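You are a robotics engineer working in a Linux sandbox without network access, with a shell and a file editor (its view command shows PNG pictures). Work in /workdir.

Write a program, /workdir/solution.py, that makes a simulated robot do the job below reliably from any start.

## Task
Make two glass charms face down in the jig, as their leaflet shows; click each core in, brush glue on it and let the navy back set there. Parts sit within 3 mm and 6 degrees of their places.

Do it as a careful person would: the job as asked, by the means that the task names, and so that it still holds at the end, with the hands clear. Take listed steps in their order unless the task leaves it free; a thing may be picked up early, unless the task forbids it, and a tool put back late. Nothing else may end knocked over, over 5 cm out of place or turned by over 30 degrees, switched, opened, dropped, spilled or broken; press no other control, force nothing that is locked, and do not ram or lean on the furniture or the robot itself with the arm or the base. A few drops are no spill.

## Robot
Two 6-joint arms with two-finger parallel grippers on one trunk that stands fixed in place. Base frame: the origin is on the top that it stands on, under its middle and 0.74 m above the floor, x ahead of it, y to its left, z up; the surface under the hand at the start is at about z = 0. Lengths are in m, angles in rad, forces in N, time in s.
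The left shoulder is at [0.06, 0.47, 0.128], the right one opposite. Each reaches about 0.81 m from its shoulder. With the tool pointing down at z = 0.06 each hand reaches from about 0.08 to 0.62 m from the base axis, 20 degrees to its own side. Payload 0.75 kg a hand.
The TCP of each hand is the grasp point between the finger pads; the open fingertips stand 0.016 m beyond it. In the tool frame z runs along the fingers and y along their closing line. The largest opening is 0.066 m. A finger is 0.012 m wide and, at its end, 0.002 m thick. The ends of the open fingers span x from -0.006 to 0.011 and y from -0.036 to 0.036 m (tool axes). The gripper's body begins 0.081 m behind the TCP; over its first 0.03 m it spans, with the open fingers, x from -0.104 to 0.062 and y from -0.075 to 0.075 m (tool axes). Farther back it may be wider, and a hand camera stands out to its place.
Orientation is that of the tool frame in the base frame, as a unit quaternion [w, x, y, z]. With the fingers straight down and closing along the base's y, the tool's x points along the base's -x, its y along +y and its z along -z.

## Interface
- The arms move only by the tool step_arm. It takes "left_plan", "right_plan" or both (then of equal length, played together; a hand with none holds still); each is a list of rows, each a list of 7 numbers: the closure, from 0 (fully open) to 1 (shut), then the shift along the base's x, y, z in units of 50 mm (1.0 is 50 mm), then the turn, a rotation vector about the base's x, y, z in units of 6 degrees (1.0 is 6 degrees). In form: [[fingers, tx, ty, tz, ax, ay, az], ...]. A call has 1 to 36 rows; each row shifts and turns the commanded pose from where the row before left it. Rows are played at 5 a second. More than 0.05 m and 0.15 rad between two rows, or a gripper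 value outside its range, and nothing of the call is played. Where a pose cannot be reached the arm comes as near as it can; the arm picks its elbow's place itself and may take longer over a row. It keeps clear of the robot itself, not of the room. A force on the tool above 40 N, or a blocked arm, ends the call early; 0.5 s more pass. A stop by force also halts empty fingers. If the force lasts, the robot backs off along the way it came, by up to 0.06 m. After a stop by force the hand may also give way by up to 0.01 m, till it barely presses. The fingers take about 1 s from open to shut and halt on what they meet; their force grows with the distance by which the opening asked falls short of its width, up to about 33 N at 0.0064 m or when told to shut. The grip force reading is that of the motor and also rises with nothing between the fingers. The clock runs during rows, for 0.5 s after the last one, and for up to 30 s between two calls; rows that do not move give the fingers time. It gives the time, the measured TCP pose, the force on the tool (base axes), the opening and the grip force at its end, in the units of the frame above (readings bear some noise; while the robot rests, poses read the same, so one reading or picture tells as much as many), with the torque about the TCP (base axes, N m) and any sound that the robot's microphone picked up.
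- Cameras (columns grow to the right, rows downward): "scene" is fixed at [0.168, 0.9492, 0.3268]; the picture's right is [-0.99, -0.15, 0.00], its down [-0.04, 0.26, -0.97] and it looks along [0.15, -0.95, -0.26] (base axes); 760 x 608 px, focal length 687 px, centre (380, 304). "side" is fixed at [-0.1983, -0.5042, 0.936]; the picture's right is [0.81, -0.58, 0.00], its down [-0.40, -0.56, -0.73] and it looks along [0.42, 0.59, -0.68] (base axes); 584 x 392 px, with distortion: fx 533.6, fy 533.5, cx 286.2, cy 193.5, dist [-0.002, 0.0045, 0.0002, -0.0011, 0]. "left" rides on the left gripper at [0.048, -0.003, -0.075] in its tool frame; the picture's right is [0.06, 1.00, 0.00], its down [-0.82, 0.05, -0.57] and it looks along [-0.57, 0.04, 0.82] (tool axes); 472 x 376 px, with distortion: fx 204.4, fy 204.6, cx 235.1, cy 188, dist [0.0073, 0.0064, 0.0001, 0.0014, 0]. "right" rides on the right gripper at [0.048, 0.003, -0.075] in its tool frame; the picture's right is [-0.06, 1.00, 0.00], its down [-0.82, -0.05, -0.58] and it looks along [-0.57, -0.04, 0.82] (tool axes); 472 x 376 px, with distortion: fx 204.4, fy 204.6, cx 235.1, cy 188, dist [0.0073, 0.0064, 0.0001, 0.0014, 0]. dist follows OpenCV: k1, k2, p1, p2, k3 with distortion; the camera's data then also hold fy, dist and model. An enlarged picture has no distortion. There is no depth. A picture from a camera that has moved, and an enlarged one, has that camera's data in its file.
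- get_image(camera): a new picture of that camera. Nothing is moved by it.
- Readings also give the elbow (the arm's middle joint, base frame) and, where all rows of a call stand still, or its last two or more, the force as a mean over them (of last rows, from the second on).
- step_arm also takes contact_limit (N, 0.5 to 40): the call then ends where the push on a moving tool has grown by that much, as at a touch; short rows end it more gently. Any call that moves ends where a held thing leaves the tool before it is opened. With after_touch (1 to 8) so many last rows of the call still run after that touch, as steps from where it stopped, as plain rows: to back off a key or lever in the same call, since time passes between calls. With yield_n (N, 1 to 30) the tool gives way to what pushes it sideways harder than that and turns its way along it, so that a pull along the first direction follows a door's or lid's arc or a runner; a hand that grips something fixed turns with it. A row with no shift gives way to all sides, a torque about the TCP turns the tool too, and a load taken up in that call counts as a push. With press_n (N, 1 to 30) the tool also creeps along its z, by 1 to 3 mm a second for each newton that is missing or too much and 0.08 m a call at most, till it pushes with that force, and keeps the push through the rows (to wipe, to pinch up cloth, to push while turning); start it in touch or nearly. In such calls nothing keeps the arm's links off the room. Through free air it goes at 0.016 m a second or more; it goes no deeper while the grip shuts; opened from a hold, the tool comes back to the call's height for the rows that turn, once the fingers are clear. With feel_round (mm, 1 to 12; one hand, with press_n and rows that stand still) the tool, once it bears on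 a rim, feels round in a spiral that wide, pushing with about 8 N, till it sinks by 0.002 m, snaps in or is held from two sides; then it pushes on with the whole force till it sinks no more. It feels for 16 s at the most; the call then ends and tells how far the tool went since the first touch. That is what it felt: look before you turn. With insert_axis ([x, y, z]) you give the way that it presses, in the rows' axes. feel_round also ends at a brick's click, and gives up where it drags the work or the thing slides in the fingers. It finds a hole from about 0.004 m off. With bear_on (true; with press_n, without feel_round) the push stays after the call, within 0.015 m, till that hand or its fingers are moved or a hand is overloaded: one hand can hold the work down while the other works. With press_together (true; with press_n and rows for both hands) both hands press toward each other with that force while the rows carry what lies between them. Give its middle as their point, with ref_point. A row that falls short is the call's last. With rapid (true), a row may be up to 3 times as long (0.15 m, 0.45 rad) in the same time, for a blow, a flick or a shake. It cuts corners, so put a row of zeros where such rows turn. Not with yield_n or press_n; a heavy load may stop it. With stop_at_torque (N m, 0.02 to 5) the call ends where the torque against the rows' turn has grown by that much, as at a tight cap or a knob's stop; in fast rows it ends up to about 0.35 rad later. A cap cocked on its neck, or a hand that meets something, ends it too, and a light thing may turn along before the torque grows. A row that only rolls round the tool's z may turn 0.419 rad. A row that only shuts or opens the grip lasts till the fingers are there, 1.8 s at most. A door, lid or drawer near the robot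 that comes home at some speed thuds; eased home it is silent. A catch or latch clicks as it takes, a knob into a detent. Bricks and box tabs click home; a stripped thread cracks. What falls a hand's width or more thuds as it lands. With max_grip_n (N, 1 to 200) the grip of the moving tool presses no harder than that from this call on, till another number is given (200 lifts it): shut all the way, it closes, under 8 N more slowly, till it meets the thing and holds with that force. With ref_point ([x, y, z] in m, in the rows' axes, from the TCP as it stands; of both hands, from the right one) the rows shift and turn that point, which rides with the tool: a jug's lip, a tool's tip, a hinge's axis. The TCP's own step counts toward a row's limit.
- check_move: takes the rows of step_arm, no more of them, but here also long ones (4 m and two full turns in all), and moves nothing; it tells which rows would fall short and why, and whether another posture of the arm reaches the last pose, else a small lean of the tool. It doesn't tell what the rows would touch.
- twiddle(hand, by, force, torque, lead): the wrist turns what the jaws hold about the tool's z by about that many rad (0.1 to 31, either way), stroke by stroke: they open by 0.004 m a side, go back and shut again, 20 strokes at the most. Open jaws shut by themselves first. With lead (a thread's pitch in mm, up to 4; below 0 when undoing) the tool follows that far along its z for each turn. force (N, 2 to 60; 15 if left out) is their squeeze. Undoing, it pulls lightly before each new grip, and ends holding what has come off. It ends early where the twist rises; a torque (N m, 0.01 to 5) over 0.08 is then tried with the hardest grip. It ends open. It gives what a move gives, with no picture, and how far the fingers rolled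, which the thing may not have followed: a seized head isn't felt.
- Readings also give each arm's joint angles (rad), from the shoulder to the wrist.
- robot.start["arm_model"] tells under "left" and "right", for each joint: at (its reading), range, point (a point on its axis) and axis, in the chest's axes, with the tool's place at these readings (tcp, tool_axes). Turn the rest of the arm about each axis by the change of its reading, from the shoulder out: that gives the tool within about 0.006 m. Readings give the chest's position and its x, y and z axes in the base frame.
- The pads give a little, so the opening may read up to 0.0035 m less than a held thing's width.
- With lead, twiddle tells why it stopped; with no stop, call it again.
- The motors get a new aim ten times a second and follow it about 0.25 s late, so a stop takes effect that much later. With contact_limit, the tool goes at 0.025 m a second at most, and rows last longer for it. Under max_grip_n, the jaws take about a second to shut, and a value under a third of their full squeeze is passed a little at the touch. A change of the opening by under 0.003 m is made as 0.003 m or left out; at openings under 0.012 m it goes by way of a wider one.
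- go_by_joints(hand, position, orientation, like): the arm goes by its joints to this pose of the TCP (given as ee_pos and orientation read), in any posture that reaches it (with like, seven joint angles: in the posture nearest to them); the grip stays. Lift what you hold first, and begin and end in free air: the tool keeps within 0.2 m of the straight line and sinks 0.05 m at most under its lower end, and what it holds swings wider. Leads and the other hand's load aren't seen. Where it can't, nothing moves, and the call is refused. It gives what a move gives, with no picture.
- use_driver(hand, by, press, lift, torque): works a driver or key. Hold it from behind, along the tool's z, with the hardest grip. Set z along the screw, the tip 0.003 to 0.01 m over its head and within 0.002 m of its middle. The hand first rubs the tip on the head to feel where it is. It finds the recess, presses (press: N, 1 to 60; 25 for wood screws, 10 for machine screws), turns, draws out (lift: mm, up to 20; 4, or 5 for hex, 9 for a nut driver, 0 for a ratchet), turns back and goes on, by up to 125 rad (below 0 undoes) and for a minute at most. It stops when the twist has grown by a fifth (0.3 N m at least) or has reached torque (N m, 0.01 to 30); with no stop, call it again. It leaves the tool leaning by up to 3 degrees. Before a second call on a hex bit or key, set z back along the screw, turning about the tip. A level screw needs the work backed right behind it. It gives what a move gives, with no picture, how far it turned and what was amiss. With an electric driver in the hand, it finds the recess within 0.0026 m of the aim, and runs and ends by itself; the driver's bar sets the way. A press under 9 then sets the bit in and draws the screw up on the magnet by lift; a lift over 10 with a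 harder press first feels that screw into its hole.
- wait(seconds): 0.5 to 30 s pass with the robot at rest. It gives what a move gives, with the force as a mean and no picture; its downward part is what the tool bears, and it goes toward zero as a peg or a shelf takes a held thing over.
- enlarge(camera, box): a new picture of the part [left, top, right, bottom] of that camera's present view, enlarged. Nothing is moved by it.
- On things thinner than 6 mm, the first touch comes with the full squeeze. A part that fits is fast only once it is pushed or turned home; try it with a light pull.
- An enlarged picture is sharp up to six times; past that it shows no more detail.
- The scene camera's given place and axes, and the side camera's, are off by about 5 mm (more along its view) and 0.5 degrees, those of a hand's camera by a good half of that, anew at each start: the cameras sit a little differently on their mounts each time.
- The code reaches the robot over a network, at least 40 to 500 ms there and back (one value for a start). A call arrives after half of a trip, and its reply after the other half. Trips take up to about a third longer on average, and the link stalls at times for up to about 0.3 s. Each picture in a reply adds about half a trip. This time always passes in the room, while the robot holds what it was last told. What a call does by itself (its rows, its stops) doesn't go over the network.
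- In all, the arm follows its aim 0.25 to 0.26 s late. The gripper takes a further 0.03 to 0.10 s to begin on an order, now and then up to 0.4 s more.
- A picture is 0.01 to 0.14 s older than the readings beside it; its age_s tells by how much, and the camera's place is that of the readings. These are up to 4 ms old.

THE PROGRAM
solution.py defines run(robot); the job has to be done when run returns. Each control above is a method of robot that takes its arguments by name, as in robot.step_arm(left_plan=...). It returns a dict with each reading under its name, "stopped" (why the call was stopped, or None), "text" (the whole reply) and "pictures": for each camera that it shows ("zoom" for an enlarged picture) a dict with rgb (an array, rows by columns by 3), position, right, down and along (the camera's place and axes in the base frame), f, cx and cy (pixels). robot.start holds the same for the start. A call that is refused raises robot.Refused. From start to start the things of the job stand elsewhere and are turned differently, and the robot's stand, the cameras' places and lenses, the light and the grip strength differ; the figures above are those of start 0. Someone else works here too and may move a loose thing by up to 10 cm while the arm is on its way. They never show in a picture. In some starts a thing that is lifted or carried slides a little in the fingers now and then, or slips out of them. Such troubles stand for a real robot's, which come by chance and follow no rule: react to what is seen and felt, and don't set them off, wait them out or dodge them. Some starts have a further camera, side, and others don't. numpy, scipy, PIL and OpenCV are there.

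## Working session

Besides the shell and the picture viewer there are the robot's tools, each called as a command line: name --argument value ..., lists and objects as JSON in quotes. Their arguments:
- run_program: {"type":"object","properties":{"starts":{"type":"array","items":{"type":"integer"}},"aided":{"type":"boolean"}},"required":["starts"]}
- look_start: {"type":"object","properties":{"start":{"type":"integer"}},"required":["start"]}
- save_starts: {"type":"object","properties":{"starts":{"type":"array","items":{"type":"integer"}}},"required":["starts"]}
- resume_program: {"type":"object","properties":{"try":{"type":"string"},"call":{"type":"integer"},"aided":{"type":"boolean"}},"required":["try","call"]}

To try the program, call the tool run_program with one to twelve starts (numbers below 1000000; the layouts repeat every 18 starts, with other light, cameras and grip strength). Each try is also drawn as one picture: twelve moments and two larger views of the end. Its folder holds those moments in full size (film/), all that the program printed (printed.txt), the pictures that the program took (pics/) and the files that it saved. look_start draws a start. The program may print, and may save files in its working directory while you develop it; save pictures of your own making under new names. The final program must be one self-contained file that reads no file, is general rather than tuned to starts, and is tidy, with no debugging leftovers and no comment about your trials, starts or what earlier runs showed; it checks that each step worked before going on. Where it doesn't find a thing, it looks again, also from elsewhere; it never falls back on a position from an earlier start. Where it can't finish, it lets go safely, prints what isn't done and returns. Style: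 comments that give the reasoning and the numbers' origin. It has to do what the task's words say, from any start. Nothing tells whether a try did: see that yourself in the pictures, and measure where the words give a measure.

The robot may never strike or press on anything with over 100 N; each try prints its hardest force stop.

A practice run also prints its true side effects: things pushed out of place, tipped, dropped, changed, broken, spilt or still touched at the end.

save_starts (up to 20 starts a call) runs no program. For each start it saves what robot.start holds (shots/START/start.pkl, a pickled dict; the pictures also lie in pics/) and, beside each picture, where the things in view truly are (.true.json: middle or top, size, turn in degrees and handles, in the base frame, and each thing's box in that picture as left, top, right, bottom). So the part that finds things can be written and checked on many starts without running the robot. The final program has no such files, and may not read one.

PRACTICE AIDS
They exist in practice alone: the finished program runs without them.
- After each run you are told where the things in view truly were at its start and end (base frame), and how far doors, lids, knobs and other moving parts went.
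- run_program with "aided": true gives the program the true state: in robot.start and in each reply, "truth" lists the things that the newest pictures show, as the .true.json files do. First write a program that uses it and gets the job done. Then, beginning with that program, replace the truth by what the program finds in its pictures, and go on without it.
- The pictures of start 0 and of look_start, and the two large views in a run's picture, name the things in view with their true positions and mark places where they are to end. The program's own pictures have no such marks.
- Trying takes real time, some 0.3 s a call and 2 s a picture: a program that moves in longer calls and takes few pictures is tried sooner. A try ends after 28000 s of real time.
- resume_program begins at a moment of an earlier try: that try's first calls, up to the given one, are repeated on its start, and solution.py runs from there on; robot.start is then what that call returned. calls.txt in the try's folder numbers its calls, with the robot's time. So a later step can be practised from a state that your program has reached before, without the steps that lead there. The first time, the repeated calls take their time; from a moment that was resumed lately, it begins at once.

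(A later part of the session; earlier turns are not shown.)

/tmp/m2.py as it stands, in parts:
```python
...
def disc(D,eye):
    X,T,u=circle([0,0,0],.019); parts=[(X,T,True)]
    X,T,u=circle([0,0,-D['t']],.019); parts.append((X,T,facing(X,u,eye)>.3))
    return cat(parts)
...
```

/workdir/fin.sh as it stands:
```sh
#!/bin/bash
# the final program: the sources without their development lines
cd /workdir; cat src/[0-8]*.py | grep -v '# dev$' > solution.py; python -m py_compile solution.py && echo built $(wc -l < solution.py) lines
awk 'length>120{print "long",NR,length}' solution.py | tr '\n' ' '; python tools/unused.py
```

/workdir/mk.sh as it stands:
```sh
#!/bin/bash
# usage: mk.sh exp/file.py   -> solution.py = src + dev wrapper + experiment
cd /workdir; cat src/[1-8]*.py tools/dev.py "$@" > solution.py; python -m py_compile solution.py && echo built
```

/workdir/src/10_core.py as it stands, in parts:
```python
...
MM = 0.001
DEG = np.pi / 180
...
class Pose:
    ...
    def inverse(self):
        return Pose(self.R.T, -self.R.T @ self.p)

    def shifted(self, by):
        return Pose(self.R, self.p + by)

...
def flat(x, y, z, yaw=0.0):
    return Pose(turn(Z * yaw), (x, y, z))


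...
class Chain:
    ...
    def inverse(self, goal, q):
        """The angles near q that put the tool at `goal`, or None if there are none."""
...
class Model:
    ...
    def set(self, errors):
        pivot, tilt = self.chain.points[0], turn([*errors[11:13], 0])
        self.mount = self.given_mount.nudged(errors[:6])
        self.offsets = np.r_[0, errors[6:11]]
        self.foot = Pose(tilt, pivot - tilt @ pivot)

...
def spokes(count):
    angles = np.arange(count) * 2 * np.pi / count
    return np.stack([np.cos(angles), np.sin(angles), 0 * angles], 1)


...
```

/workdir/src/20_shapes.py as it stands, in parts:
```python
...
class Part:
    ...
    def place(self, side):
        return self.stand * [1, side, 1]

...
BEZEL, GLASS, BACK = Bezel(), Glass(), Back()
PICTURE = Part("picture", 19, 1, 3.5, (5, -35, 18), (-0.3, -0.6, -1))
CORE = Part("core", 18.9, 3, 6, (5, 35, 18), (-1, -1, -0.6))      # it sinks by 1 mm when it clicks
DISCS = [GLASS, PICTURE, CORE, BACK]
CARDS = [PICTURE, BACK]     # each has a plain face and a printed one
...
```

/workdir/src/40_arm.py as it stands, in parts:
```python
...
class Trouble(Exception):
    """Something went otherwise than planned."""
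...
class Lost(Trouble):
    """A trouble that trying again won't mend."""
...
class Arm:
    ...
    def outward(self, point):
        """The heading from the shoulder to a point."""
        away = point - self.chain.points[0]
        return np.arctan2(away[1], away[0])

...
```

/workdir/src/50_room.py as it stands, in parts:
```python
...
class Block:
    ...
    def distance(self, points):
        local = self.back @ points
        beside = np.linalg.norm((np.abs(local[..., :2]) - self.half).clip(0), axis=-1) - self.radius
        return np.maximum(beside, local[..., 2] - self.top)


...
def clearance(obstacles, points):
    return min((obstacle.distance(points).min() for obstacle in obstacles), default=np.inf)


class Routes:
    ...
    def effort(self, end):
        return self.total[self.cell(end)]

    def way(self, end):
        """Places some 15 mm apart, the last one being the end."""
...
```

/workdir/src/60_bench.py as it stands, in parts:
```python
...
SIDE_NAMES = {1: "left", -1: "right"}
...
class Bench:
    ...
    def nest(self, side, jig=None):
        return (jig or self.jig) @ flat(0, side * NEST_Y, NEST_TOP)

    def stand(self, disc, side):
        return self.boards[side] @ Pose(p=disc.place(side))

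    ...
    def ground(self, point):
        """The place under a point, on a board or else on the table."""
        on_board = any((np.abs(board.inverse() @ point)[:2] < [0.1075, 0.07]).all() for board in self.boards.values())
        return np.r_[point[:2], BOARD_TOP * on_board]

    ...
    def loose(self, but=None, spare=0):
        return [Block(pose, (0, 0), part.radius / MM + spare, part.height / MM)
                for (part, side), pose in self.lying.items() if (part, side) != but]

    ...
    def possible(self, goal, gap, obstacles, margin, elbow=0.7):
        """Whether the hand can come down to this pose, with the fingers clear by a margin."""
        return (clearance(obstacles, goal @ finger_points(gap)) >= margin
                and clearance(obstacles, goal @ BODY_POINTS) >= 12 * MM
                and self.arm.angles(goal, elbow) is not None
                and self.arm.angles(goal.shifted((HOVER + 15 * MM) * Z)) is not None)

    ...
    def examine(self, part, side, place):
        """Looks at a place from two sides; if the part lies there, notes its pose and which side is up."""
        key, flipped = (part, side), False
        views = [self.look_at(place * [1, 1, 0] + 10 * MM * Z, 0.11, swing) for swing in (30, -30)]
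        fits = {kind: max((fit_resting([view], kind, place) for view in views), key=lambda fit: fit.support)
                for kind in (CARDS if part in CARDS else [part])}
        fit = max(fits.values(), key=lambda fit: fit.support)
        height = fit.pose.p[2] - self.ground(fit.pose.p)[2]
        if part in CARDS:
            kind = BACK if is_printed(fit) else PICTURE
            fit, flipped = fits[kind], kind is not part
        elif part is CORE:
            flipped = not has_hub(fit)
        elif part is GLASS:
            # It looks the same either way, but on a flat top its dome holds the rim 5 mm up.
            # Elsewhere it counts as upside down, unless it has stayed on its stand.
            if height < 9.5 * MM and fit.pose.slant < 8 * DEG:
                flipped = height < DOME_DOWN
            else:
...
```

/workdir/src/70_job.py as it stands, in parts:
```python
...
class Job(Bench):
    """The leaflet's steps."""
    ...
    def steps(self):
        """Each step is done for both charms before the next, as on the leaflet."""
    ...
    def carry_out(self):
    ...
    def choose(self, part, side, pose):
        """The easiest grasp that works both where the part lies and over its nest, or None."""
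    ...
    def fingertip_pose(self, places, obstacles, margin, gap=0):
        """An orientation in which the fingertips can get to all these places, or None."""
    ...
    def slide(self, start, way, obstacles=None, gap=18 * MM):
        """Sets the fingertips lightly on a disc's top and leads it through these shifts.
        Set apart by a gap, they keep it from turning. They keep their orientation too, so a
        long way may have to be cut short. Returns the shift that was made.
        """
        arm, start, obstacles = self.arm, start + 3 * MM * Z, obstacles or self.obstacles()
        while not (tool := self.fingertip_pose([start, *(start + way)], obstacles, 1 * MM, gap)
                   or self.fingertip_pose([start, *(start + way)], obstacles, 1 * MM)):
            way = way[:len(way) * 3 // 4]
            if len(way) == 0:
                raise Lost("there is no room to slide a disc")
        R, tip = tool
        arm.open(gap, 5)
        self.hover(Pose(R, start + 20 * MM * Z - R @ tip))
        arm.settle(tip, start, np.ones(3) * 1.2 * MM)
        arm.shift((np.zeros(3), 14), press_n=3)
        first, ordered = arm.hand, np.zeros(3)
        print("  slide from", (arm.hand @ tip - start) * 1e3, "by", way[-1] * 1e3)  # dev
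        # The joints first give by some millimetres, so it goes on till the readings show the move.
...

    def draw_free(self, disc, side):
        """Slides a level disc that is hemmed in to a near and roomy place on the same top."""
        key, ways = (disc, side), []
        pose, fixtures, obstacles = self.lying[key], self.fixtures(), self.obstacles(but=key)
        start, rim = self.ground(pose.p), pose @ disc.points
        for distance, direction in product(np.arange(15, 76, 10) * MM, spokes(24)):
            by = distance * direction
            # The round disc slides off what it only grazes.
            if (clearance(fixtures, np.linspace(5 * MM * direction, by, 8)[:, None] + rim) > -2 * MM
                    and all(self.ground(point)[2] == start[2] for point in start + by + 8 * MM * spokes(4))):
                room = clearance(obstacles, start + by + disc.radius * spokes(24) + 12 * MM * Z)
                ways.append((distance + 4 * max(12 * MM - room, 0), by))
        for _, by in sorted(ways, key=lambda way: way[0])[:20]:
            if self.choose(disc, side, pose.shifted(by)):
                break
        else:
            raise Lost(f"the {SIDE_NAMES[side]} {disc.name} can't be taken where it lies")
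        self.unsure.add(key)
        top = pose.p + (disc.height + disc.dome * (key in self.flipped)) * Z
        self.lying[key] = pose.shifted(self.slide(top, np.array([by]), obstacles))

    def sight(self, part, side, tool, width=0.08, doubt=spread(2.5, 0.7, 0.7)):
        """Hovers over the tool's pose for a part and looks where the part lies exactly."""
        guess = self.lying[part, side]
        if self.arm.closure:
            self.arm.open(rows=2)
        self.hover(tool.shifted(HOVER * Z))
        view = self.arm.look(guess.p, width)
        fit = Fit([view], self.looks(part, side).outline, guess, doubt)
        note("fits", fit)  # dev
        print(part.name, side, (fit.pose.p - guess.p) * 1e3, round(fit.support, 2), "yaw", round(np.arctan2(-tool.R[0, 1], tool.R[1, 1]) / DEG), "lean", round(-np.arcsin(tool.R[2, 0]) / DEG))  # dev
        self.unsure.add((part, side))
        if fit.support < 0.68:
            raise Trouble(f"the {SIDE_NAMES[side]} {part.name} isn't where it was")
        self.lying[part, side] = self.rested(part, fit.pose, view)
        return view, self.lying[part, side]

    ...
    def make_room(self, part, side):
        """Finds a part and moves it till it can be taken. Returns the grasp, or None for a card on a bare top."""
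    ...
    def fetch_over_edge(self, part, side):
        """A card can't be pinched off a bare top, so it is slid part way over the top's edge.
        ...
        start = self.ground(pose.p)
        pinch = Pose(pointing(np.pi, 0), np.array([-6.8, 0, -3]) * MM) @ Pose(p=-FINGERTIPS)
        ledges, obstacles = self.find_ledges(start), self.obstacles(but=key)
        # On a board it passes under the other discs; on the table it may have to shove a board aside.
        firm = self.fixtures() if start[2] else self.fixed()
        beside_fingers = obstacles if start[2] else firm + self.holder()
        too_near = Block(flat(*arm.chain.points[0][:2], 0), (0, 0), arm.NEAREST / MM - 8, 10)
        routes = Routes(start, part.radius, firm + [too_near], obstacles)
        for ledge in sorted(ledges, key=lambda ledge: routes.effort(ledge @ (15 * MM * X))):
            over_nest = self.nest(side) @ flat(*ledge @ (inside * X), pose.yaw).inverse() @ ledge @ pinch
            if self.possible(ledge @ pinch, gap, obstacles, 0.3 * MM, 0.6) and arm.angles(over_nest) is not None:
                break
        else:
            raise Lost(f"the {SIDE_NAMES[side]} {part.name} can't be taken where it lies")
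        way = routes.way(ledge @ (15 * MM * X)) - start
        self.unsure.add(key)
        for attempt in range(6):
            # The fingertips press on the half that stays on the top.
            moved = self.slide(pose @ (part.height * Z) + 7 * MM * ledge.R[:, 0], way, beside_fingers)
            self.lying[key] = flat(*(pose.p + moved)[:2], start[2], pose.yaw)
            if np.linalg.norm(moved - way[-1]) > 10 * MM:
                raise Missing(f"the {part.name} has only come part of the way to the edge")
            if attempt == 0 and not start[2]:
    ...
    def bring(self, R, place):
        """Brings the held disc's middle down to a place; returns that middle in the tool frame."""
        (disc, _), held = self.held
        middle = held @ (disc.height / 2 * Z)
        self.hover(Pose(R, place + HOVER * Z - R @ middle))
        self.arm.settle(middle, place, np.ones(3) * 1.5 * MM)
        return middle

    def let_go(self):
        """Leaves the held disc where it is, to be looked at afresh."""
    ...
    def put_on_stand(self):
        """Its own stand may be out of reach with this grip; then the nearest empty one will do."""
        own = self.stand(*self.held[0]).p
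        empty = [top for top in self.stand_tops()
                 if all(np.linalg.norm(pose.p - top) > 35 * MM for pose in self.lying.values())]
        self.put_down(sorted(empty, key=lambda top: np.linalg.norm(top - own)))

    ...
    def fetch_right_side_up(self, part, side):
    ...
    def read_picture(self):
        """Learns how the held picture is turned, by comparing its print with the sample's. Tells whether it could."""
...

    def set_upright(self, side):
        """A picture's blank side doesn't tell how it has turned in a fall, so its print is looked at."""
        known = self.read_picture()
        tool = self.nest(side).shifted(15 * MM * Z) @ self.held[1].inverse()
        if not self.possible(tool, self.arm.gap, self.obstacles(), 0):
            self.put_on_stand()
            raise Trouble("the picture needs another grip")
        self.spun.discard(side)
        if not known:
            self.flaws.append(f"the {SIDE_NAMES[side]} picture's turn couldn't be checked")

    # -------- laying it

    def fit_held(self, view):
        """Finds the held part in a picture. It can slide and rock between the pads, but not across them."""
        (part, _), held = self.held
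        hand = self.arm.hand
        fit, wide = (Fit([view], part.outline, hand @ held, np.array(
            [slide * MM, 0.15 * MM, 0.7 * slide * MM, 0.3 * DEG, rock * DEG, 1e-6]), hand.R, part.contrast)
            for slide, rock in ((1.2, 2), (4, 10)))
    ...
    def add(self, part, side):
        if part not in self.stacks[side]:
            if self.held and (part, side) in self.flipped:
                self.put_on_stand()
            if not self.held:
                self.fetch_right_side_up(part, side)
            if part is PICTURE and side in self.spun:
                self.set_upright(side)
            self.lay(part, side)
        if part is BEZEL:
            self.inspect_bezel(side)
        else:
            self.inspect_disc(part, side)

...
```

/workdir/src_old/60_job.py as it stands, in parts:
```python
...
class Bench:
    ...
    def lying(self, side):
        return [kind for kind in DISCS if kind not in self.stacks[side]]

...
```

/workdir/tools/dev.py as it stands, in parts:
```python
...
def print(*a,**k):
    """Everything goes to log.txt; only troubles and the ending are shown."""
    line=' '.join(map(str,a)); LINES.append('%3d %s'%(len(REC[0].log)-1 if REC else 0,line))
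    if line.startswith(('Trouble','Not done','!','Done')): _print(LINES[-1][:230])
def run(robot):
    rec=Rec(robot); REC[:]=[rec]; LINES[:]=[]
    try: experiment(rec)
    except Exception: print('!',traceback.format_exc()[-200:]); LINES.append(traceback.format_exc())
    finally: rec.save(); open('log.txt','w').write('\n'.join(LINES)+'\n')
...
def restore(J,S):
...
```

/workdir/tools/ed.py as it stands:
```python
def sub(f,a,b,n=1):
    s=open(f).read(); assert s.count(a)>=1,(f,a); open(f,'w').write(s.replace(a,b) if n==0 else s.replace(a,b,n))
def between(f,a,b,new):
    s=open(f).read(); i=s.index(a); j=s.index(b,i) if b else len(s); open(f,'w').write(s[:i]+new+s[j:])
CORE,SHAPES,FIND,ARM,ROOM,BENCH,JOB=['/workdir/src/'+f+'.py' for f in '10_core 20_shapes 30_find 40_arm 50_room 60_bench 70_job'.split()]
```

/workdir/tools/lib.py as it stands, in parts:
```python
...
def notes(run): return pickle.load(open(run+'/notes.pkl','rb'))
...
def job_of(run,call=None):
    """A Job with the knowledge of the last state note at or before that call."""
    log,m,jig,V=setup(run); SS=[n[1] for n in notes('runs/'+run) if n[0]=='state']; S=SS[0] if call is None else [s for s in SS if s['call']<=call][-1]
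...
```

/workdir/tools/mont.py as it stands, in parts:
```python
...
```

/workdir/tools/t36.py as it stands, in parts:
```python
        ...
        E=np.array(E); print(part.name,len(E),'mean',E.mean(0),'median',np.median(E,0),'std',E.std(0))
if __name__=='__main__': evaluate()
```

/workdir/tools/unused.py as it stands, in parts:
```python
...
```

View /workdir/view/a.png

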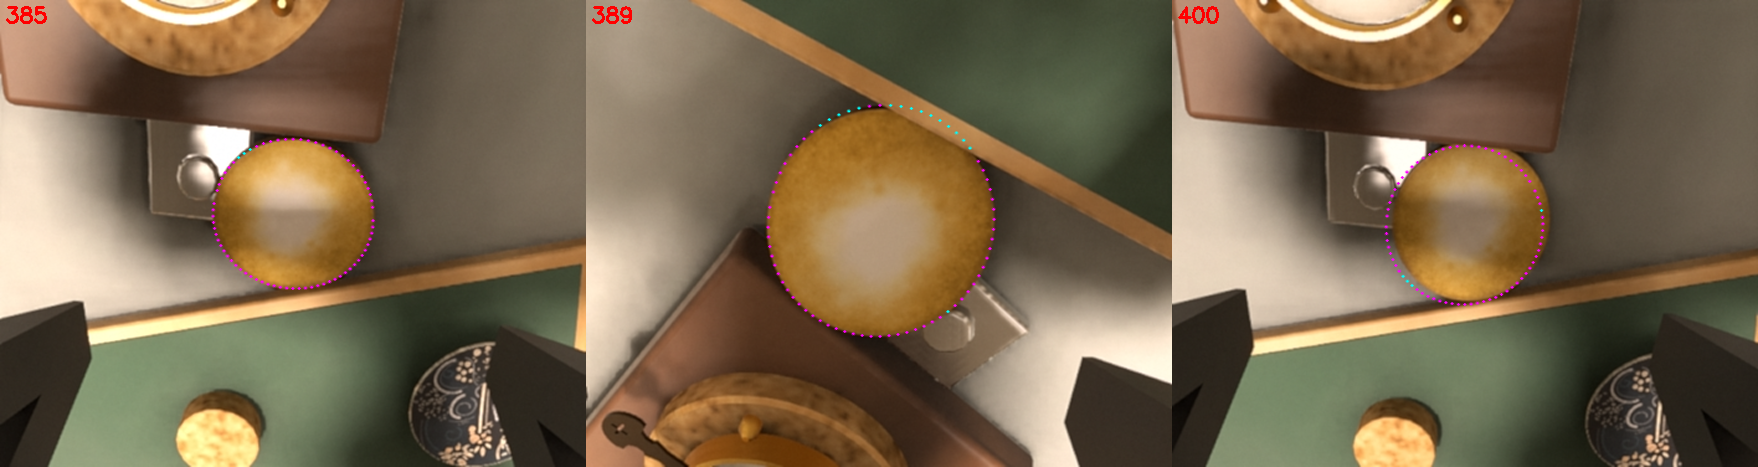

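```bash
cd /workdir && cat > tools/e4.py <<'EOF'
from ed import *
sub(ROOM,'''        local = self.back @ points
        beside = np.linalg.norm((np.abs(local[..., :2]) - self.half).clip(0), axis=-1) - self.radius
''','''        """How far the points are outside it; inside it, this is negative."""
        local = self.back @ points
        out = np.abs(local[..., :2]) - self.half
        beside = np.linalg.norm(out.clip(0), axis=-1) + out.max(-1).clip(None, 0) - self.radius
''')
between(JOB,'    def draw_free(self','    def sight(self, part','''    def draw_free(self, disc, side):
        """Slides a level disc that is hemmed in to a near and roomy place on the same top."""
        key, ways = (disc, side), []
        pose, fixtures, obstacles = self.lying[key], self.fixtures(), self.obstacles(but=key)
        foot = pose.p - disc.dome * (key not in self.flipped) * Z
        rim, level = foot + disc.radius * spokes(24), self.ground(foot)[2]
        touch = min(clearance(fixtures, rim), 0)
        for distance, direction in product(np.arange(6, 77, 10) * MM, spokes(24)):
            by = distance * direction
            # The round disc slides off what it only grazes.
            graze = touch - clearance(fixtures, np.linspace(0, by, 12)[:, None] + rim)
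            if graze < 3 * MM and all(self.ground(point)[2] == level for point in foot + by + 8 * MM * spokes(4)):
                room = clearance(obstacles, rim + by + 12 * MM * Z)
                ways.append((distance + 10 * graze + 4 * max(12 * MM - room, 0), by))
        for _, by in sorted(ways, key=lambda way: way[0])[:30]:
            if self.choose(disc, side, pose.shifted(by)):
                break
        else:
            raise Lost(f"the {SIDE_NAMES[side]} {disc.name} can't be taken where it lies")
        self.unsure.add(key)
        self.lying[key] = pose.shifted(self.slide(foot + (disc.height + disc.dome) * Z, np.array([by]), obstacles))

''')
EOF
python tools/e4.py; ./fin.sh >/dev/null; cat tools/lib.py | sed -n 1,60p; cat tools/drops.py
```

```text
import glob,pickle,sys,os
sys.path.insert(0,'/workdir/tools')
from mont import mont
for _f in sorted(glob.glob('/workdir/src/[1-8]*.py')): exec(compile(open(_f).read(),_f,'exec'))
np.set_printoptions(linewidth=200,suppress=True,precision=2)
def load(run):
    L=pickle.load(open(run+'/log.pkl','rb'))
    for n,k,r in L:
        for p in r.get('pictures',{}).values():
            if p['rgb'].ndim<3: p['rgb']=cv2.imdecode(p['rgb'],1)
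    return L
def notes(run): return pickle.load(open(run+'/notes.pkl','rb'))
class Replay:
    def __init__(s,log): s.log=log; s.start=log[0][2]; s.i=0; s.Refused=Exception
    def __getattr__(s,name):
        def f(**k):
            s.i+=1; n,_,r=s.log[s.i]; assert n==name,(s.i,n,name); return r
        return f
def rgb_of(m,wb=True):
    t=m.tones.copy()
    if wb: t[...,1:]-=np.median(t[m.seen][:,1:],0)
    L,a,b=np.moveaxis(t,-1,0); g=L-(a-b)/3; return np.ascontiguousarray((np.exp(np.stack([g-b,g,g+a],-1))*150-8).clip(0,255).astype(np.uint8)*m.seen[...,None])
def views_of(log,model):
    out=[]; last=log[0][2]
    for i,(n,k,r) in enumerate(log[1:],1):
        if 'left_ee_pos' in r: last=r
        if k.get('camera')=='left':
            v=View(list(r['pictures'].values())[0],model,np.array(last['left_joint angles'])[model.chain.used],last['left_finger_gap']); v.i=i; v.kind=n; v.raw=list(r['pictures'].values())[0]['rgb']; out.append(v)
    return out
def paint(v,items,k=1):
    im=cv2.resize(v.rgb.astype(np.uint8)[:,:,::-1],None,fx=k,fy=k,interpolation=cv2.INTER_CUBIC)
    for uv,col in items:
        for u in (np.reshape(uv,(-1,2))+.5)*k-.5:
            if np.abs(u).max()<5000: cv2.circle(im,tuple((u*16).round().astype(int).tolist()),14,col,-1,cv2.LINE_AA,4)
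    return im
def setup(run):
    """log, model, jig, dict call->view"""
    log=load('runs/'+run); N=notes('runs/'+run); c=next(n for n in N if n[0]=='cal'); m=Model(log[0][2]); m.set(c[1])
    return log,m,Pose(c[2],c[3]),{v.i:v for v in views_of(log,m)}
_d=open('/workdir/tools/dev.py').read(); exec(_d[_d.index('def restore'):])
def job_of(run,call=None):
    """A Job with the knowledge of the last state note at or before that call."""
    log,m,jig,V=setup(run); SS=[n[1] for n in notes('runs/'+run) if n[0]=='state']; S=SS[0] if call is None else [s for s in SS if s['call']<=call][-1]
    J=Job(Replay(log)); restore(J,S); J.robot.i=S['call']
    last=[r for n,k,r in log[:S['call']+1] if 'left_ee_pos' in r][-1]; J.arm.take(last)
    return J,log,V
from lib import *
# usage: drops.py runs... : each slip with the time since the grip, the move, the hand's place and how the part landed
held_time=0; lifts=0
for run in sys.argv[1:]:
    run=run.replace('runs/','')
    try: log,m,jig,V=setup(run)
    except Exception: continue
    H=lambda r:m.hand(m.chain.refined(read_pose(r,'left'),np.array(r['left_joint angles'])[m.chain.used]))
    grip=None; prev=None; L=open('runs/'+run+'/log.txt').read().split('\n')
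    for i,(n,k,r) in enumerate(log):
        if 'left_ee_pos' not in r: continue
        if 'max_grip_n' in k and r['left_finger_gap']>.01: grip=(i,r['time'],k['max_grip_n']); lifts+=1
        elif grip and 'left the tool' in (r.get('stopped') or ''):
            name=[l.split()[1:3] for l in L if l.split()[1:2] in(['bezel'],['glass'],['picture'],['core'],['back']) and l.split()[2] in('1','-1') and int(l.split()[0])<i][-1]
            key={'bezel':'brass','core':'inked','back':'navy'}.get(name[0],name[0]); p=H(r)@FINGERTIPS; out=''
            for n2,k2,r2 in log[i+1:i+30]:
                T=[t for t in r2.get('truth',[]) if t['name'].startswith(key) and r2.get('pictures') and np.linalg.norm((np.array(t['centre'])-p)[:2])<.16]
                if T: out=' '.join('(%d,%d z%d t%d)'%(*np.array(t['centre'])*1e3,t['tilt']) for t in T); break
            print(run[4:],i,*name,'F',grip[2],'after %.0f s'%(r['time']-grip[1]),r['stopped'][11:17],'of',len(k['left_plan']),'from',((H(prev)@FINGERTIPS)*1e3).round(),'to',(p*1e3).round(),'jig',(jig.p[:2]*1e3).round(),out)
            held_time+=r['time']-grip[1]; grip=None
        elif grip and k.get('left_plan') and k['left_plan'][0][0]<1: held_time+=r['time']-grip[1]; grip=None
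        prev=r
print(lifts,round(held_time))
```

```bash
cd /workdir && nproc && cat > tools/census.py <<'EOF'
from lib import *
import multiprocessing as mp, time
def one(run):
    J,log,V=job_of(run); rng=np.random.default_rng(abs(hash(run))%1000); out=[]
    SS=[n[1] for n in notes('runs/'+run) if n[0]=='state']
    for n in range(int(sys.argv[1])):
        part=[GLASS,CORE,PICTURE,BACK][n%4]; side=rng.choice([1,-1]); k=([BEZEL]+DISCS).index(part)
        S=next(s for s in SS if min(s['stacks'].values())>=k); restore(J,S); key=(part,side)
        while True:
            t=rng.random(); p=(1-t)*J.stand(part,side).p+t*J.nest(side).p+np.r_[rng.normal(0,.04,2),0]; g=J.ground(p)
            ring=part.radius*spokes(24)
            c=clearance(J.fixtures(),g+ring+1*MM*Z)
            if -1.5*MM<c and clearance(J.loose(but=key),g+ring+30*MM*Z-28*MM*Z)>-8*MM: break
        fl=part is GLASS and rng.random()<.5
        J.flipped={key} if fl else set(); J.lying[key]=flat(*(g+part.dome*(not fl)*Z),rng.uniform(-3,3) if part is not GLASS else J.lying[key].yaw); J.unsure=set(); did=[]
        J.search=lambda *a:J.unsure.clear()
        def slide(start,way,obstacles=None,gap=18*MM):
            did.append('slide'); start=start+3*MM*Z
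            if not J.fingertip_pose([start,*(start+way)],obstacles,MM): raise Lost('no room to slide')
            return way[-1]
        J.slide=slide; t0=time.time()
        try: r='grasp' if J.make_room(part,side) else 'edge'
        except Lost as e: r='LOST '+str(e)
        out.append((run,part.name,side,(g*1e3).round(),round(J.lying[key].yaw/DEG),r,len(did),round(time.time()-t0,1)))
    return out
if __name__=='__main__':
    cv2.setNumThreads(1)
    R=sum(mp.Pool().map(one,[f'096_start{s}' for s in range(100,112)]),[])
    import collections; print(collections.Counter((r[1],r[5][:4],r[6]) for r in R)); print(max(r[7] for r in R))
    for r in R:
        if r[5].startswith('LOST'): print(*r)
EOF
OMP_NUM_THREADS=1 timeout 560 python tools/census.py 24
```

```text
2
Counter({('picture', 'edge', 0): 72, ('back', 'edge', 0): 72, ('core', 'gras', 0): 67, ('glass', 'gras', 0): 62, ('glass', 'gras', 1): 8, ('core', 'gras', 1): 3, ('glass', 'LOST', 0): 2, ('core', 'LOST', 1): 1, ('core', 'LOST', 0): 1})
100.6
096_start104 core -1 [283. -83.   8.] 168 LOST no room to slide 1 28.3
096_start104 glass -1 [328. -35.   8.] 3 LOST the right glass can't be taken where it lies 0 22.0
096_start106 core -1 [ 273. -157.    0.] 56 LOST the right core can't be taken where it lies 0 100.6
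096_start111 glass -1 [ 191. -146.    0.] 16 LOST the right glass can't be taken where it lies 0 84.7
```

```bash
cd /workdir && grep -h "table edge" runs/09[4-6]*/log.txt | head -4 | cut -c1-100; cat > tools/census2.py <<'EOF'
from lib import *
import multiprocessing as mp, time
class Done(Exception): pass
def one(run):
    J,log,V=job_of(run); rng=np.random.default_rng(int(run[-3:])); out=[]
    SS=[n[1] for n in notes('runs/'+run) if n[0]=='state']; ledges=J.find_ledges
    edge=flat(-.106,J.arm.chain.points[0][1]/2,0)
    def fl(place):
        if place[2]>0: return ledges(place)
        J.table_edge=edge; return [edge]
    J.find_ledges=fl
    for n in range(int(sys.argv[1])):
        part=[PICTURE,BACK][n%2]; side=rng.choice([1,-1]); k=([BEZEL]+DISCS).index(part)
        S=next(s for s in SS if min(s['stacks'].values())>=k); restore(J,S); key=(part,side)
        while True:
            t=rng.random(); p=(1-t)*J.stand(part,side).p+t*J.nest(side).p+np.r_[rng.normal(0,.03,2),0]; g=J.ground(p)
            if -1.5*MM<clearance(J.fixtures(),g+part.radius*spokes(24)+1*MM*Z): break
        J.lying[key]=flat(*g,rng.uniform(-3,3)); J.unsure=set(); did=[]
        def slide(start,way,obstacles=None,gap=18*MM):
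            start=start+3*MM*Z; n=len(way)
            while not J.fingertip_pose([start,*(start+way)],obstacles,MM):
                way=way[:len(way)*3//4]
                if len(way)==0: raise Lost('no room to slide')
            did.append(round(np.linalg.norm(way[-1])*1e3))
            if len(way)==n: raise Done
            return way[-1]
        J.slide=slide; t0=time.time(); r='LOST loops'
        for _ in range(5):
            try: J.fetch_over_edge(part,side)
            except Done: r='ok'; break
            except Lost as e: r='LOST '+str(e); break
            except Missing: pass
        out.append((run,part.name,side,(g*1e3).round(),r,did,round(time.time()-t0,1)))
    return out
if __name__=='__main__':
    cv2.setNumThreads(1)
    R=sum(mp.Pool().map(one,[f'096_start{s}' for s in range(100,112)]),[])
    import collections; print(collections.Counter((r[1],r[3][2],r[4][:4],len(r[5])) for r in R)); print(max(r[6] for r in R))
    for r in R:
        if r[4].startswith('LOST'): print(*r)
EOF
OMP_NUM_THREADS=1 timeout 560 python tools/census2.py 10
```

```text
149   table edge [-107.  236.    0.] 0 0.88
168   table edge [-110.  236.    0.] 0 0.9
163   table edge [-62.   235.95   0.  ] -1 0.82
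136   table edge [-108.  236.    0.] 0 0.88
Counter({('back', np.float64(0.0), 'ok', 1): 39, ('picture', np.float64(0.0), 'ok', 1): 32, ('picture', np.float64(8.0), 'ok', 1): 24, ('back', np.float64(8.0), 'ok', 1): 15, ('back', np.float64(0.0), 'LOST', 0): 3, ('picture', np.float64(8.0), 'LOST', 0): 2, ('back', np.float64(8.0), 'LOST', 0): 2, ('back', np.float64(8.0), 'LOST', 1): 1, ('picture', np.float64(0.0), 'LOST', 0): 1, ('picture', np.float64(8.0), 'LOST', 1): 1})
8.9
096_start100 back -1 [350.  97.   0.] LOST the right back can't be taken where it lies [] 1.0
096_start101 picture 1 [326. 378.   8.] LOST no room to slide [] 2.1
096_start104 back 1 [358. 297.   8.] LOST no room to slide [24] 8.9
096_start104 picture -1 [278. -19.   8.] LOST no room to slide [] 3.2
096_start106 picture 1 [297. 304.   0.] LOST the left picture can't be taken where it lies [] 1.1
096_start107 back 1 [309. 383.   8.] LOST no room to slide [] 1.6
096_start108 back 1 [386. 342.   8.] LOST no room to slide [] 2.8
096_start109 back -1 [360. 102.   0.] LOST the right back can't be taken where it lies [] 1.0
096_start110 picture 1 [396. 334.   8.] LOST no room to slide [15] 5.5
096_start111 back 1 [357. 236.   0.] LOST the left back can't be taken where it lies [] 1.0
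```

```bash
cd /workdir && cat > tools/e5.py <<'EOF'
from ed import *
between(JOB,'        for ledge in sorted(ledges, key=lambda ledge: routes.effort','        way = routes.way(','''        ledges = [ledge for ledge in ledges if self.possible(ledge @ pinch, gap, obstacles, 0.3 * MM, 0.6)]
        if not ledges:
            raise Lost(f"the {SIDE_NAMES[side]} {part.name} can't be taken where it lies")
        ledge = min(ledges, key=lambda ledge: routes.effort(ledge @ (15 * MM * X)))
''')
between(JOB,'    def set_upright(self, side):','    # -------- laying it','''    def set_upright(self, card, side):
        """Makes sure that a held card can be laid the right way round.

        A picture's blank side doesn't tell how it has turned in a fall, so its print is looked at.
        """
        spun = card is PICTURE and side in self.spun
        unknown = spun and not self.read_picture()
        tool = self.nest(side).shifted(15 * MM * Z) @ self.held[1].inverse()
        if not self.possible(tool, self.arm.gap, self.obstacles(), 0, 0.55):
            self.put_on_stand()
            raise Trouble(f"the {card.name} needs another grip")
        if spun:
            self.spun.discard(side)
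        if unknown:
            self.flaws.append(f"the {SIDE_NAMES[side]} picture's turn couldn't be checked")

''')
sub(JOB,'''            if part is PICTURE and side in self.spun:
                self.set_upright(side)
''','''            if part in CARDS:
                self.set_upright(part, side)
''')
EOF
python tools/e5.py; ./fin.sh | head -1
sed -i 's/if -1.5\*MM<clearance(J.fixtures(),g+part.radius\*spokes(24)+1\*MM\*Z): break/if -1.5*MM<min(clearance(J.fixtures(),g+r*part.radius*spokes(24)+1*MM*Z) for r in (.3,.6,1)): break/' tools/census2.py; OMP_NUM_THREADS=1 timeout 560 python tools/census2.py 24
```

```text
built 2332 lines
Counter({('back', np.float64(0.0), 'ok', 1): 101, ('picture', np.float64(0.0), 'ok', 1): 74, ('picture', np.float64(8.0), 'ok', 1): 69, ('back', np.float64(8.0), 'ok', 1): 40, ('back', np.float64(8.0), 'LOST', 1): 2, ('back', np.float64(8.0), 'LOST', 0): 1, ('picture', np.float64(8.0), 'LOST', 1): 1})
9.3
096_start103 back -1 [305.  21.   8.] LOST no room to slide [26] 6.3
096_start104 back 1 [358. 297.   8.] LOST no room to slide [24] 9.3
096_start108 back 1 [398. 305.   8.] LOST no room to slide [] 3.4
096_start110 picture 1 [396. 334.   8.] LOST no room to slide [15] 5.6Exception ignored on flushing sys.stdout:
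BrokenPipeError: [Errno 32] Broken pipe
```

```bash
cd /workdir && cat > exp/regrip.py <<'EOF'
def experiment(robot):
    J=Job(robot); plain=J.steps(); steps=[]; done=set()
    def away(part,side):
        if (part,side) in done: return
        if not J.held: J.fetch_right_side_up(part,side)
        ob=J.obstacles(); done.add((part,side))
        for c in([.12,.2,0],[.1,.15,0],[.1,.26,0],[.08,.1,0]):
            c=np.array(c)
            if clearance(ob[1:],c+2*MM*Z)>.032:
                yaw=J.nest(side).yaw-J.arm.outward(J.nest(side).p)
                tool=flat(*c,yaw)@J.held[1].inverse()
                J.bring(tool.R,c+8*MM*Z); J.let_go(); print('! card put at',(c*1e3).round(),round(yaw/DEG)); return
    for s in plain:
        if s[1]==J.add and s[2] is BACK: steps.append(('away',away,s[2],s[3]))
        steps.append(s)
    J.steps=lambda:steps; J.carry_out()
EOF
./mk.sh exp/regrip.py
```

```text
built
```

run_program --starts '[102,103,108]' --aided true

```text
start 102: the program ran to its end; ended at 1993 s after 663 calls; force stops 0; side effects: none; picture: runs/097_start102/film.png
truly, at the start (base frame, m): brass bezel middle [0.375, 0.475, 0.004], turned 80.0 degrees; glass cabochon middle [0.253, 0.374, 0.018], turned -84.0 degrees; picture disc middle [0.34, 0.313, 0.019], turned -84.0 degrees; navy card back middle [0.412, 0.321, 0.019], turned -84.0 degrees; brass bezel middle [0.152, -0.032, 0.004], turned 145.0 degrees; glass cabochon middle [0.253, -0.093, 0.018], turned -91.0 degrees; picture disc middle [0.334, -0.024, 0.019], turned -91.0 degrees; navy card back middle [0.406, -0.024, 0.019], turned -91.0 degrees; inked core middle [0.333, 0.383, 0.02], turned -84.0 degrees; inked core middle [0.333, -0.094, 0.02], turned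 -91.0 degrees; album page middle [0.375, -0.463, 0.017], turned -90.0 degrees; album page middle [0.375, -0.551, 0.017], turned -90.0 degrees; album front cover middle [0.375, -0.375, 0.018], turned -90.0 degrees; album leaflet middle [0.559, -0.375, 0.133], turned -90.0 degrees; page board middle [0.375, -0.375, 0.008], turned -90.0 degrees; sample charm middle [0.406, 0.391, 0.014], turned -84.0 degrees
truly, at the end (base frame, m): brass bezel middle [0.294, 0.201, 0.024], turned -89.0 degrees; glass cabochon middle [0.285, 0.2, 0.02], turned -91.0 degrees; picture disc middle [0.285, 0.2, 0.024], turned -91.0 degrees; navy card back middle [0.284, 0.201, 0.028], turned -91.0 degrees; brass bezel middle [0.294, 0.121, 0.024], turned -89.0 degrees; glass cabochon middle [0.285, 0.121, 0.02], turned -93.0 degrees; picture disc middle [0.285, 0.121, 0.024], turned -91.0 degrees; navy card back middle [0.286, 0.12, 0.028], turned -91.0 degrees; inked core middle [0.285, 0.2, 0.026], turned -90.0 degrees; inked core middle [0.285, 0.121, 0.026], turned -90.0 degrees; album page middle [0.375, -0.463, 0.017], turned -90.0 degrees; album page middle [0.375, -0.551, 0.017], turned -90.0 degrees; album front cover middle [0.375, -0.375, 0.018], turned -90.0 degrees; album leaflet middle [0.559, -0.375, 0.133], turned -90.0 degrees; page board middle [0.375, -0.375, 0.008], turned -90.0 degrees; nut board middle [0.245, -0.525, 0.004], turned -90.0 degrees
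 66 Trouble: the left bezel lies askew.
160 Trouble: the held thing has left the fingers.
406 ! card put at [120. 200.   0.] 49
492 Trouble: the back needs another grip.
538 ! card put at [120. 200.   0.] 57
629 Trouble: the back needs another grip.
663 Done: both charms are made.

start 103: the program ran to its end; ended at 2118 s after 809 calls; force stops 0; side effects: none; picture: runs/097_start103/film.png
truly, at the start (base frame, m): brass bezel middle [0.141, 0.134, 0.004], turned -50.0 degrees; glass cabochon middle [0.241, 0.447, 0.018], turned -100.0 degrees; picture disc middle [0.308, 0.364, 0.019], turned -100.0 degrees; navy card back middle [0.379, 0.352, 0.019], turned -100.0 degrees; brass bezel middle [0.389, 0.154, 0.004], turned 173.0 degrees; glass cabochon middle [0.125, -0.07, 0.018], turned -90.0 degrees; picture disc middle [0.206, -0.001, 0.019], turned -90.0 degrees; navy card back middle [0.278, -0.002, 0.019], turned -90.0 degrees; inked core middle [0.32, 0.433, 0.02], turned -100.0 degrees; inked core middle [0.205, -0.071, 0.02], turned -90.0 degrees; brush glue middle [0.27, -0.072, 0.068], turned -90.0 degrees; right layer board middle [0.2, -0.036, 0.022], turned -90.0 degrees; spine strap middle [0.235, -0.199, 0.021], turned -90.0 degrees; album page middle [0.375, -0.199, 0.017], turned -90.0 degrees; charm leaflet middle [0.557, 0.108, 0.133], turned -93.0 degrees; trim board middle [0.235, -0.225, 0.008], turned -90.0 degrees
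truly, at the end (base frame, m): brass bezel middle [0.294, 0.12, 0.024], turned -89.0 degrees; glass cabochon middle [0.284, 0.201, 0.02], turned -90.0 degrees; picture disc middle [0.284, 0.201, 0.024], turned -90.0 degrees; navy card back middle [0.284, 0.201, 0.028], turned -90.0 degrees; brass bezel middle [0.294, 0.2, 0.024], turned -90.0 degrees; glass cabochon middle [0.284, 0.12, 0.02], turned -90.0 degrees; picture disc middle [0.284, 0.12, 0.024], turned -89.0 degrees; navy card back middle [0.278, 0.0, 0.019], turned -90.0 degrees; inked core middle [0.284, 0.2, 0.026], turned -90.0 degrees; inked core middle [0.284, 0.12, 0.026], turned -90.0 degrees; brush glue middle [0.27, -0.071, 0.068], turned -94.0 degrees; right layer board middle [0.201, -0.035, 0.022], turned -90.0 degrees; spine strap middle [0.235, -0.199, 0.021], turned -90.0 degrees; trim board middle [0.235, -0.225, 0.008], turned -90.0 degrees; album front cover middle [0.375, -0.375, 0.018], turned -90.0 degrees; flower medallion middle [0.235, -0.249, 0.02], turned -90.0 degrees
338 ! card put at [120. 200.   0.] 50
390 Trouble: the left back isn't where it was.
504 Trouble: the back needs another grip.
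530 Trouble: the left back isn't in the bezel.
807 Not done, because the left back is nowhere to be seen: laying the left back, away, laying the right back, letting the glue set.

start 108: the program ran to its end; ended at 1821 s after 760 calls; force stops 0; side effects: none; picture: runs/097_start108/film.png
truly, at the start (base frame, m): brass bezel middle [0.447, 0.153, 0.004], turned 99.0 degrees; glass cabochon middle [0.224, 0.382, 0.018], turned -82.0 degrees; picture disc middle [0.313, 0.324, 0.019], turned -82.0 degrees; navy card back middle [0.384, 0.333, 0.019], turned -82.0 degrees; brass bezel middle [0.192, 0.097, 0.004], turned 159.0 degrees; glass cabochon middle [0.33, -0.083, 0.018], turned -93.0 degrees; picture disc middle [0.413, -0.017, 0.019], turned -93.0 degrees; navy card back middle [0.485, -0.02, 0.019], turned -93.0 degrees; inked core middle [0.303, 0.393, 0.02], turned -82.0 degrees; inked core middle [0.41, -0.087, 0.02], turned -93.0 degrees; album page middle [0.425, -0.463, 0.017], turned -90.0 degrees; album page middle [0.425, -0.551, 0.017], turned -90.0 degrees; album front cover middle [0.425, -0.375, 0.018], turned -90.0 degrees; page board middle [0.425, -0.375, 0.008], turned -90.0 degrees; nut board middle [0.295, -0.525, 0.004], turned -90.0 degrees; album back cover middle [0.285, -0.375, 0.012], turned -90.0 degrees
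truly, at the end (base frame, m): brass bezel middle [0.344, 0.2, 0.024], turned -92.0 degrees; glass cabochon middle [0.334, 0.201, 0.02], turned -90.0 degrees; picture disc middle [0.334, 0.2, 0.024], turned -90.0 degrees; navy card back middle [0.248, 0.176, 0.001], turned -89.0 degrees; brass bezel middle [0.345, 0.121, 0.024], turned -89.0 degrees; glass cabochon middle [0.335, 0.121, 0.02], turned -91.0 degrees; picture disc middle [0.335, 0.121, 0.024], turned -90.0 degrees; navy card back middle [0.485, -0.02, 0.019], turned -93.0 degrees; inked core middle [0.334, 0.2, 0.026], turned -90.0 degrees; inked core middle [0.335, 0.121, 0.026], turned -91.0 degrees; album page middle [0.425, -0.463, 0.017], turned -90.0 degrees; left layer board middle [0.303, 0.358, 0.009], turned -82.0 degrees; album page middle [0.425, -0.551, 0.017], turned -90.0 degrees; album front cover middle [0.425, -0.375, 0.018], turned -90.0 degrees; page board middle [0.425, -0.375, 0.008], turned -90.0 degrees; sample charm middle [0.377, 0.403, 0.014], turned -82.0 degrees
 76 Trouble: the right bezel isn't where it was.
199 Trouble: the right glass didn't lie right.
260 Trouble: the held thing has left the fingers.
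264 Trouble: the left core isn't in the bezel.
524 ! card put at [120. 200.   0.] 44
596 Trouble: the held thing has left the fingers.
682 Trouble: the held thing has left the fingers.
686 Trouble: the left back isn't in the bezel.
758 Not done, because there is no room to slide a disc: laying the left back, away, laying the right back, letting the glue set.
```

```bash
cd /workdir; awk '$1>=338 && $1<=560' runs/097_start103/log.txt | grep -v "slid \|back by\|board\| ring" | cut -c1-150; echo; echo ======; awk '$1>=560' runs/097_start108/log.txt | grep -v "slid \|back by\|board\| ring" | cut -c1-150
```

```text
338 ! card put at [120. 200.   0.] 50
343   examine back [118.79 200.65   0.14] 0 0.96 
343   print 0.98 0
345   table edge [-105.  233.    0.] 0 0.92
352   slide from [-0.6   0.83 -4.06] by [-208.8    32.36    0.  ]
390 back 1 [ 6.14 -0.19 -0.01] 0.11 yaw 180 lean 0
390 Trouble: the left back isn't where it was.
395   examine back [-85.53 232.82  -0.42] 1 0.15 flipped
419   examine back [165.42 146.22  -0.05] 0 0.96 
419   print 0.98 0
421   table edge [-105.  236.    0.] 0 0.92
428   slide from [ 0.38  0.43 -3.12] by [-255.39   89.77    0.  ]
470 back 1 [-0.47  0.15  1.68] 0.98 yaw 180 lean 0
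470   edge [14.92  0.03  0.09] 1.0
477   slide from [-0.45 -0.5  -1.94] by [-11.32  -0.01  -0.  ]
487 back 1 [-0.53 -0.21  1.84] 0.98 yaw 180 lean 0
487   edge [2.51 0.   0.04] 1.0
493    pick [0.13 0.17 0.68]
504 Trouble: the back needs another grip.
510   examine back [379.45 351.3   18.36] 0 0.94 
510   print 0.95 -1
514 back 1 [-0.61  0.29  0.05] 0.93 yaw -160 lean 0
517    pick [-0.28  0.14 -0.18]
523    held [ 0.41  0.35 -0.81] 0.2 1.0
523    nest [0.34 0.13 0.51] 0.8 [-0.63  0.33] 0.98
523   print 0.95 0
523   tab 0
525    lay [  0.36  -0.12 -13.43]
530    nest [0.18 0.22 0.16] 0.95 [-0.71  0.27] 0.83
530    in bezel 0.94 0.94
530 Trouble: the left back isn't in the bezel.
534   examine back [287.42 197.6   18.86] 29 0.72 
534   print 0.11 51
552   examine back [285.54 119.75  26.24] 28 0.82 flipped
556   examine back [288.67 196.56  20.04] 15 0.66 
556   print 0.11 -28
560   examine back [285.11 197.7   19.6 ] 25 0.64 
560   print 0.13 82

======
572 back 1 [-1.33 -0.61  0.97] 0.96 yaw 179 lean 0
572   edge [12.7  -0.33  0.05] 1.0
579   slide from [-0.19 -0.02 -2.61] by [-9.11  0.25 -0.  ]
589 back 1 [ 0.45 -0.09  1.12] 0.97 yaw -180 lean 0
589   edge [3.83 0.   0.01] 1.0
594    pick [ 0.49 -0.27  0.06]
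596 Trouble: the held thing has left the fingers.
603   examine back [-42.76 229.32   9.69] 30 0.4 
603   print 0.1 162
622   examine back [-28.91 233.2    0.52] 0 0.96 
622   print 0.97 14
624   table edge [-50.   235.95   0.  ] -1 0.82
631   slide from [-0.7   1.   -2.94] by [-6.12  2.58  0.  ]
656 back 1 [0.2  0.63 0.98] 0.97 yaw 179 lean 0
656   edge [13.49 -0.34  0.06] 1.0
663   slide from [-0.01  1.03 -2.71] by [-9.89  0.26 -0.  ]
672 back 1 [ 0.28 -0.39  1.24] 0.98 yaw -180 lean 0
672   edge [4.05 0.   0.01] 1.0
678    pick [-0.55 -0.04 -0.24]
682 Trouble: the held thing has left the fingers.
686    nest [-0.28  0.18  0.69] 0.98 [-0.59  0.2 ] 0.97
686    in bezel 0.29 0.29
686 Trouble: the left back isn't in the bezel.
690   examine back [278.97 199.07  21.59] 25 0.26 flipped
708   examine back [343.58 123.05  26.97] 1 1.0 flipped
712   examine back [365.52 103.98  19.51] 26 0.39 
712   print 0.12 175
716   examine back [346.35 202.17  19.54] 31 0.69 flipped
720   examine back [342.7  123.68  27.14] 30 1.0 flipped
726   examine back [341.78 202.93  27.14] 1 1.0 flipped
730   examine back [350.16 190.1   10.41] 25 0.38 
730   print 0.12 96
736   examine back [340.87 203.28  26.96] 34 1.0 flipped
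742   examine back [397.91 337.42  17.43] 33 0.46 flipped
748   examine back [342.9  123.77  27.44] 31 0.88 flipped
758   examine back [235.64 383.65  -0.75] 9 0.83 flipped
758 Not done, because there is no room to slide a disc: laying the left back, away, laying the right back, letting the glue set.
```

```bash
cd /workdir && grep -n "def fit_in_bezel" -A28 src/30_find.py; grep -n "def find_print" -B14 -A22 src/30_find.py
```

```text
209:def fit_in_bezel(view, disc, bezel):
210-    """A disc's pose in or on a bezel, or None if it isn't there."""
211-    seat = Pose(p=disc.seat * Z)
212-    fit = Fit([view], disc.in_bezel(seat), bezel, spread(0.6 + (disc is BACK), 0, 0))
213-    note("fits", fit)  # dev
214-    pose, support, seated = fit.pose @ seat, fit.support, fit.support
215-    # Up to 6 mm off the middle it hangs with one edge on the rim; farther off it lies level across that.
216-    rise = max(BEZEL_HEIGHT + disc.dome / 3 - disc.seat, 0)
217-    rests = [(off, disc.seat + lift * rise, slope * rise / disc.radius, spread(doubt, 0.3, 0))
218-             for off, lift, slope, doubt in ((1.8, 0.5, 0.5, 0.4), (4, 0.8, 0.8, 1), (7.5, 1, 0, 1.3), (14, 1, 0, 2.5))]
219-    if disc is GLASS:
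220-        # Its dome lies in the bezel's hole like a ball in a socket, so it can stay at any slant.
221-        rests += [(slant / 10, 5 * MM, slant * DEG, spread(0.6, 0.3, 2, 8)) for slant in range(14, 57, 7)]
222-    for off, height, slant, doubt in rests:
223-        for high in spokes(12 if support < 0.9 or off < 2 else 0):
224-            hung = Pose(turn(np.cross(high, Z) * slant), height * Z + off * MM * high)
225-            fit = Fit([view], disc.in_bezel(hung), bezel, doubt)
226-            on_rim = (bezel.inverse() @ fit.pose @ hung).p @ high > BEZEL_MOUTH - disc.radius
227-            if on_rim and fit.support > max(support, seated + 0.05):
228-                pose, support = fit.pose @ hung, fit.support
229-    print("   in bezel", round(seated, 2), round(support, 2))  # dev
230-    # The discs and the bezel's rings are all of a size, so it takes the colour to tell one from what is under it.
231-    radii = np.array([18.65] if disc is GLASS else [6, 9, 12])
232-    face, cork = (np.median(seen[free], 0) for seen, free in (
233-        tones_at(view, pose @ (radii[:, None, None] * MM * spokes(60) + disc.height * Z)),
234-        tones_at(view, bezel @ (np.array([25, 27])[:, None, None] * MM * spokes(60)))))
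235-    if disc is GLASS:
236-        # Its pale ring is bluer than the cork by 0.35; bare brass is yellower by 0.25.
237-        there = face[2] < cork[2] - 0.1
155-        total, count = total + (contrast.clip(0, 0.6) * free).sum(1), count + free.sum(1)
156-    return likeliest_turn(bezel, gaussian_filter1d(total / np.maximum(count, 4), 2, mode="wrap"), within)
157-
158-
159-def read_print(view, disc, pose):
160-    """The light and dark of a back's flowers or a core's grain, on rings about its middle."""
161-    seen, free = tones_at(view, pose @ (np.arange(5, 17.1, 0.5)[:, None, None] * MM * spokes(360) + disc.height * Z))
162-    # Shadows and glare change slowly, along the rings as well as across them.
163-    rings = seen[..., 0] - gaussian_filter1d(seen[..., 0], 12, mode="wrap")
164-    rings = gaussian_filter1d(rings * free, 1.5, mode="wrap")
165-    rings -= gaussian_filter1d(rings, 5, axis=0, mode="nearest")
166-    return rings / (np.linalg.norm(rings) + 1e-9)
167-
168-
169:def find_print(view, disc, pose, known, within):
170-    """The disc's pose turned so that its print matches a known one, and their correlation."""
171-    score = np.fft.irfft((np.fft.rfft(read_print(view, disc, pose)) * np.fft.rfft(known).conj()).sum(0))
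172-    return likeliest_turn(pose, score, within)
173-
174-
175-def find_likeness(view, model, face):
176-    """How far a print is turned against the one that another view shows on a face, and their correlation.
177-
178-    The first view's camera is reckoned in the frame of its print, which may be 40 mm off.
179-    """
180-    def detail(seen):
181-        return seen - cv2.GaussianBlur(seen, (0, 0), 4)     # a broad patch of colour would fit at any turn
182-
183-    def drawing(x, y):
184-        middle = np.hypot(x, y) < 14
185-        return [(middle, detail(tones_at(model, face @ (np.stack([x, y, 0 * x], -1) * MM))[0])[middle])]
186-
187-    plan = Map([view], 0, (-0.06, -0.06), (0.06, 0.06), 0.8 * MM)
188-    plan.tones = detail(plan.tones)
189-    found, correlation = plan.match(drawing, 0.016, np.arange(0, 360, 1.5) * DEG)
190-    return found.yaw, correlation
191-
```

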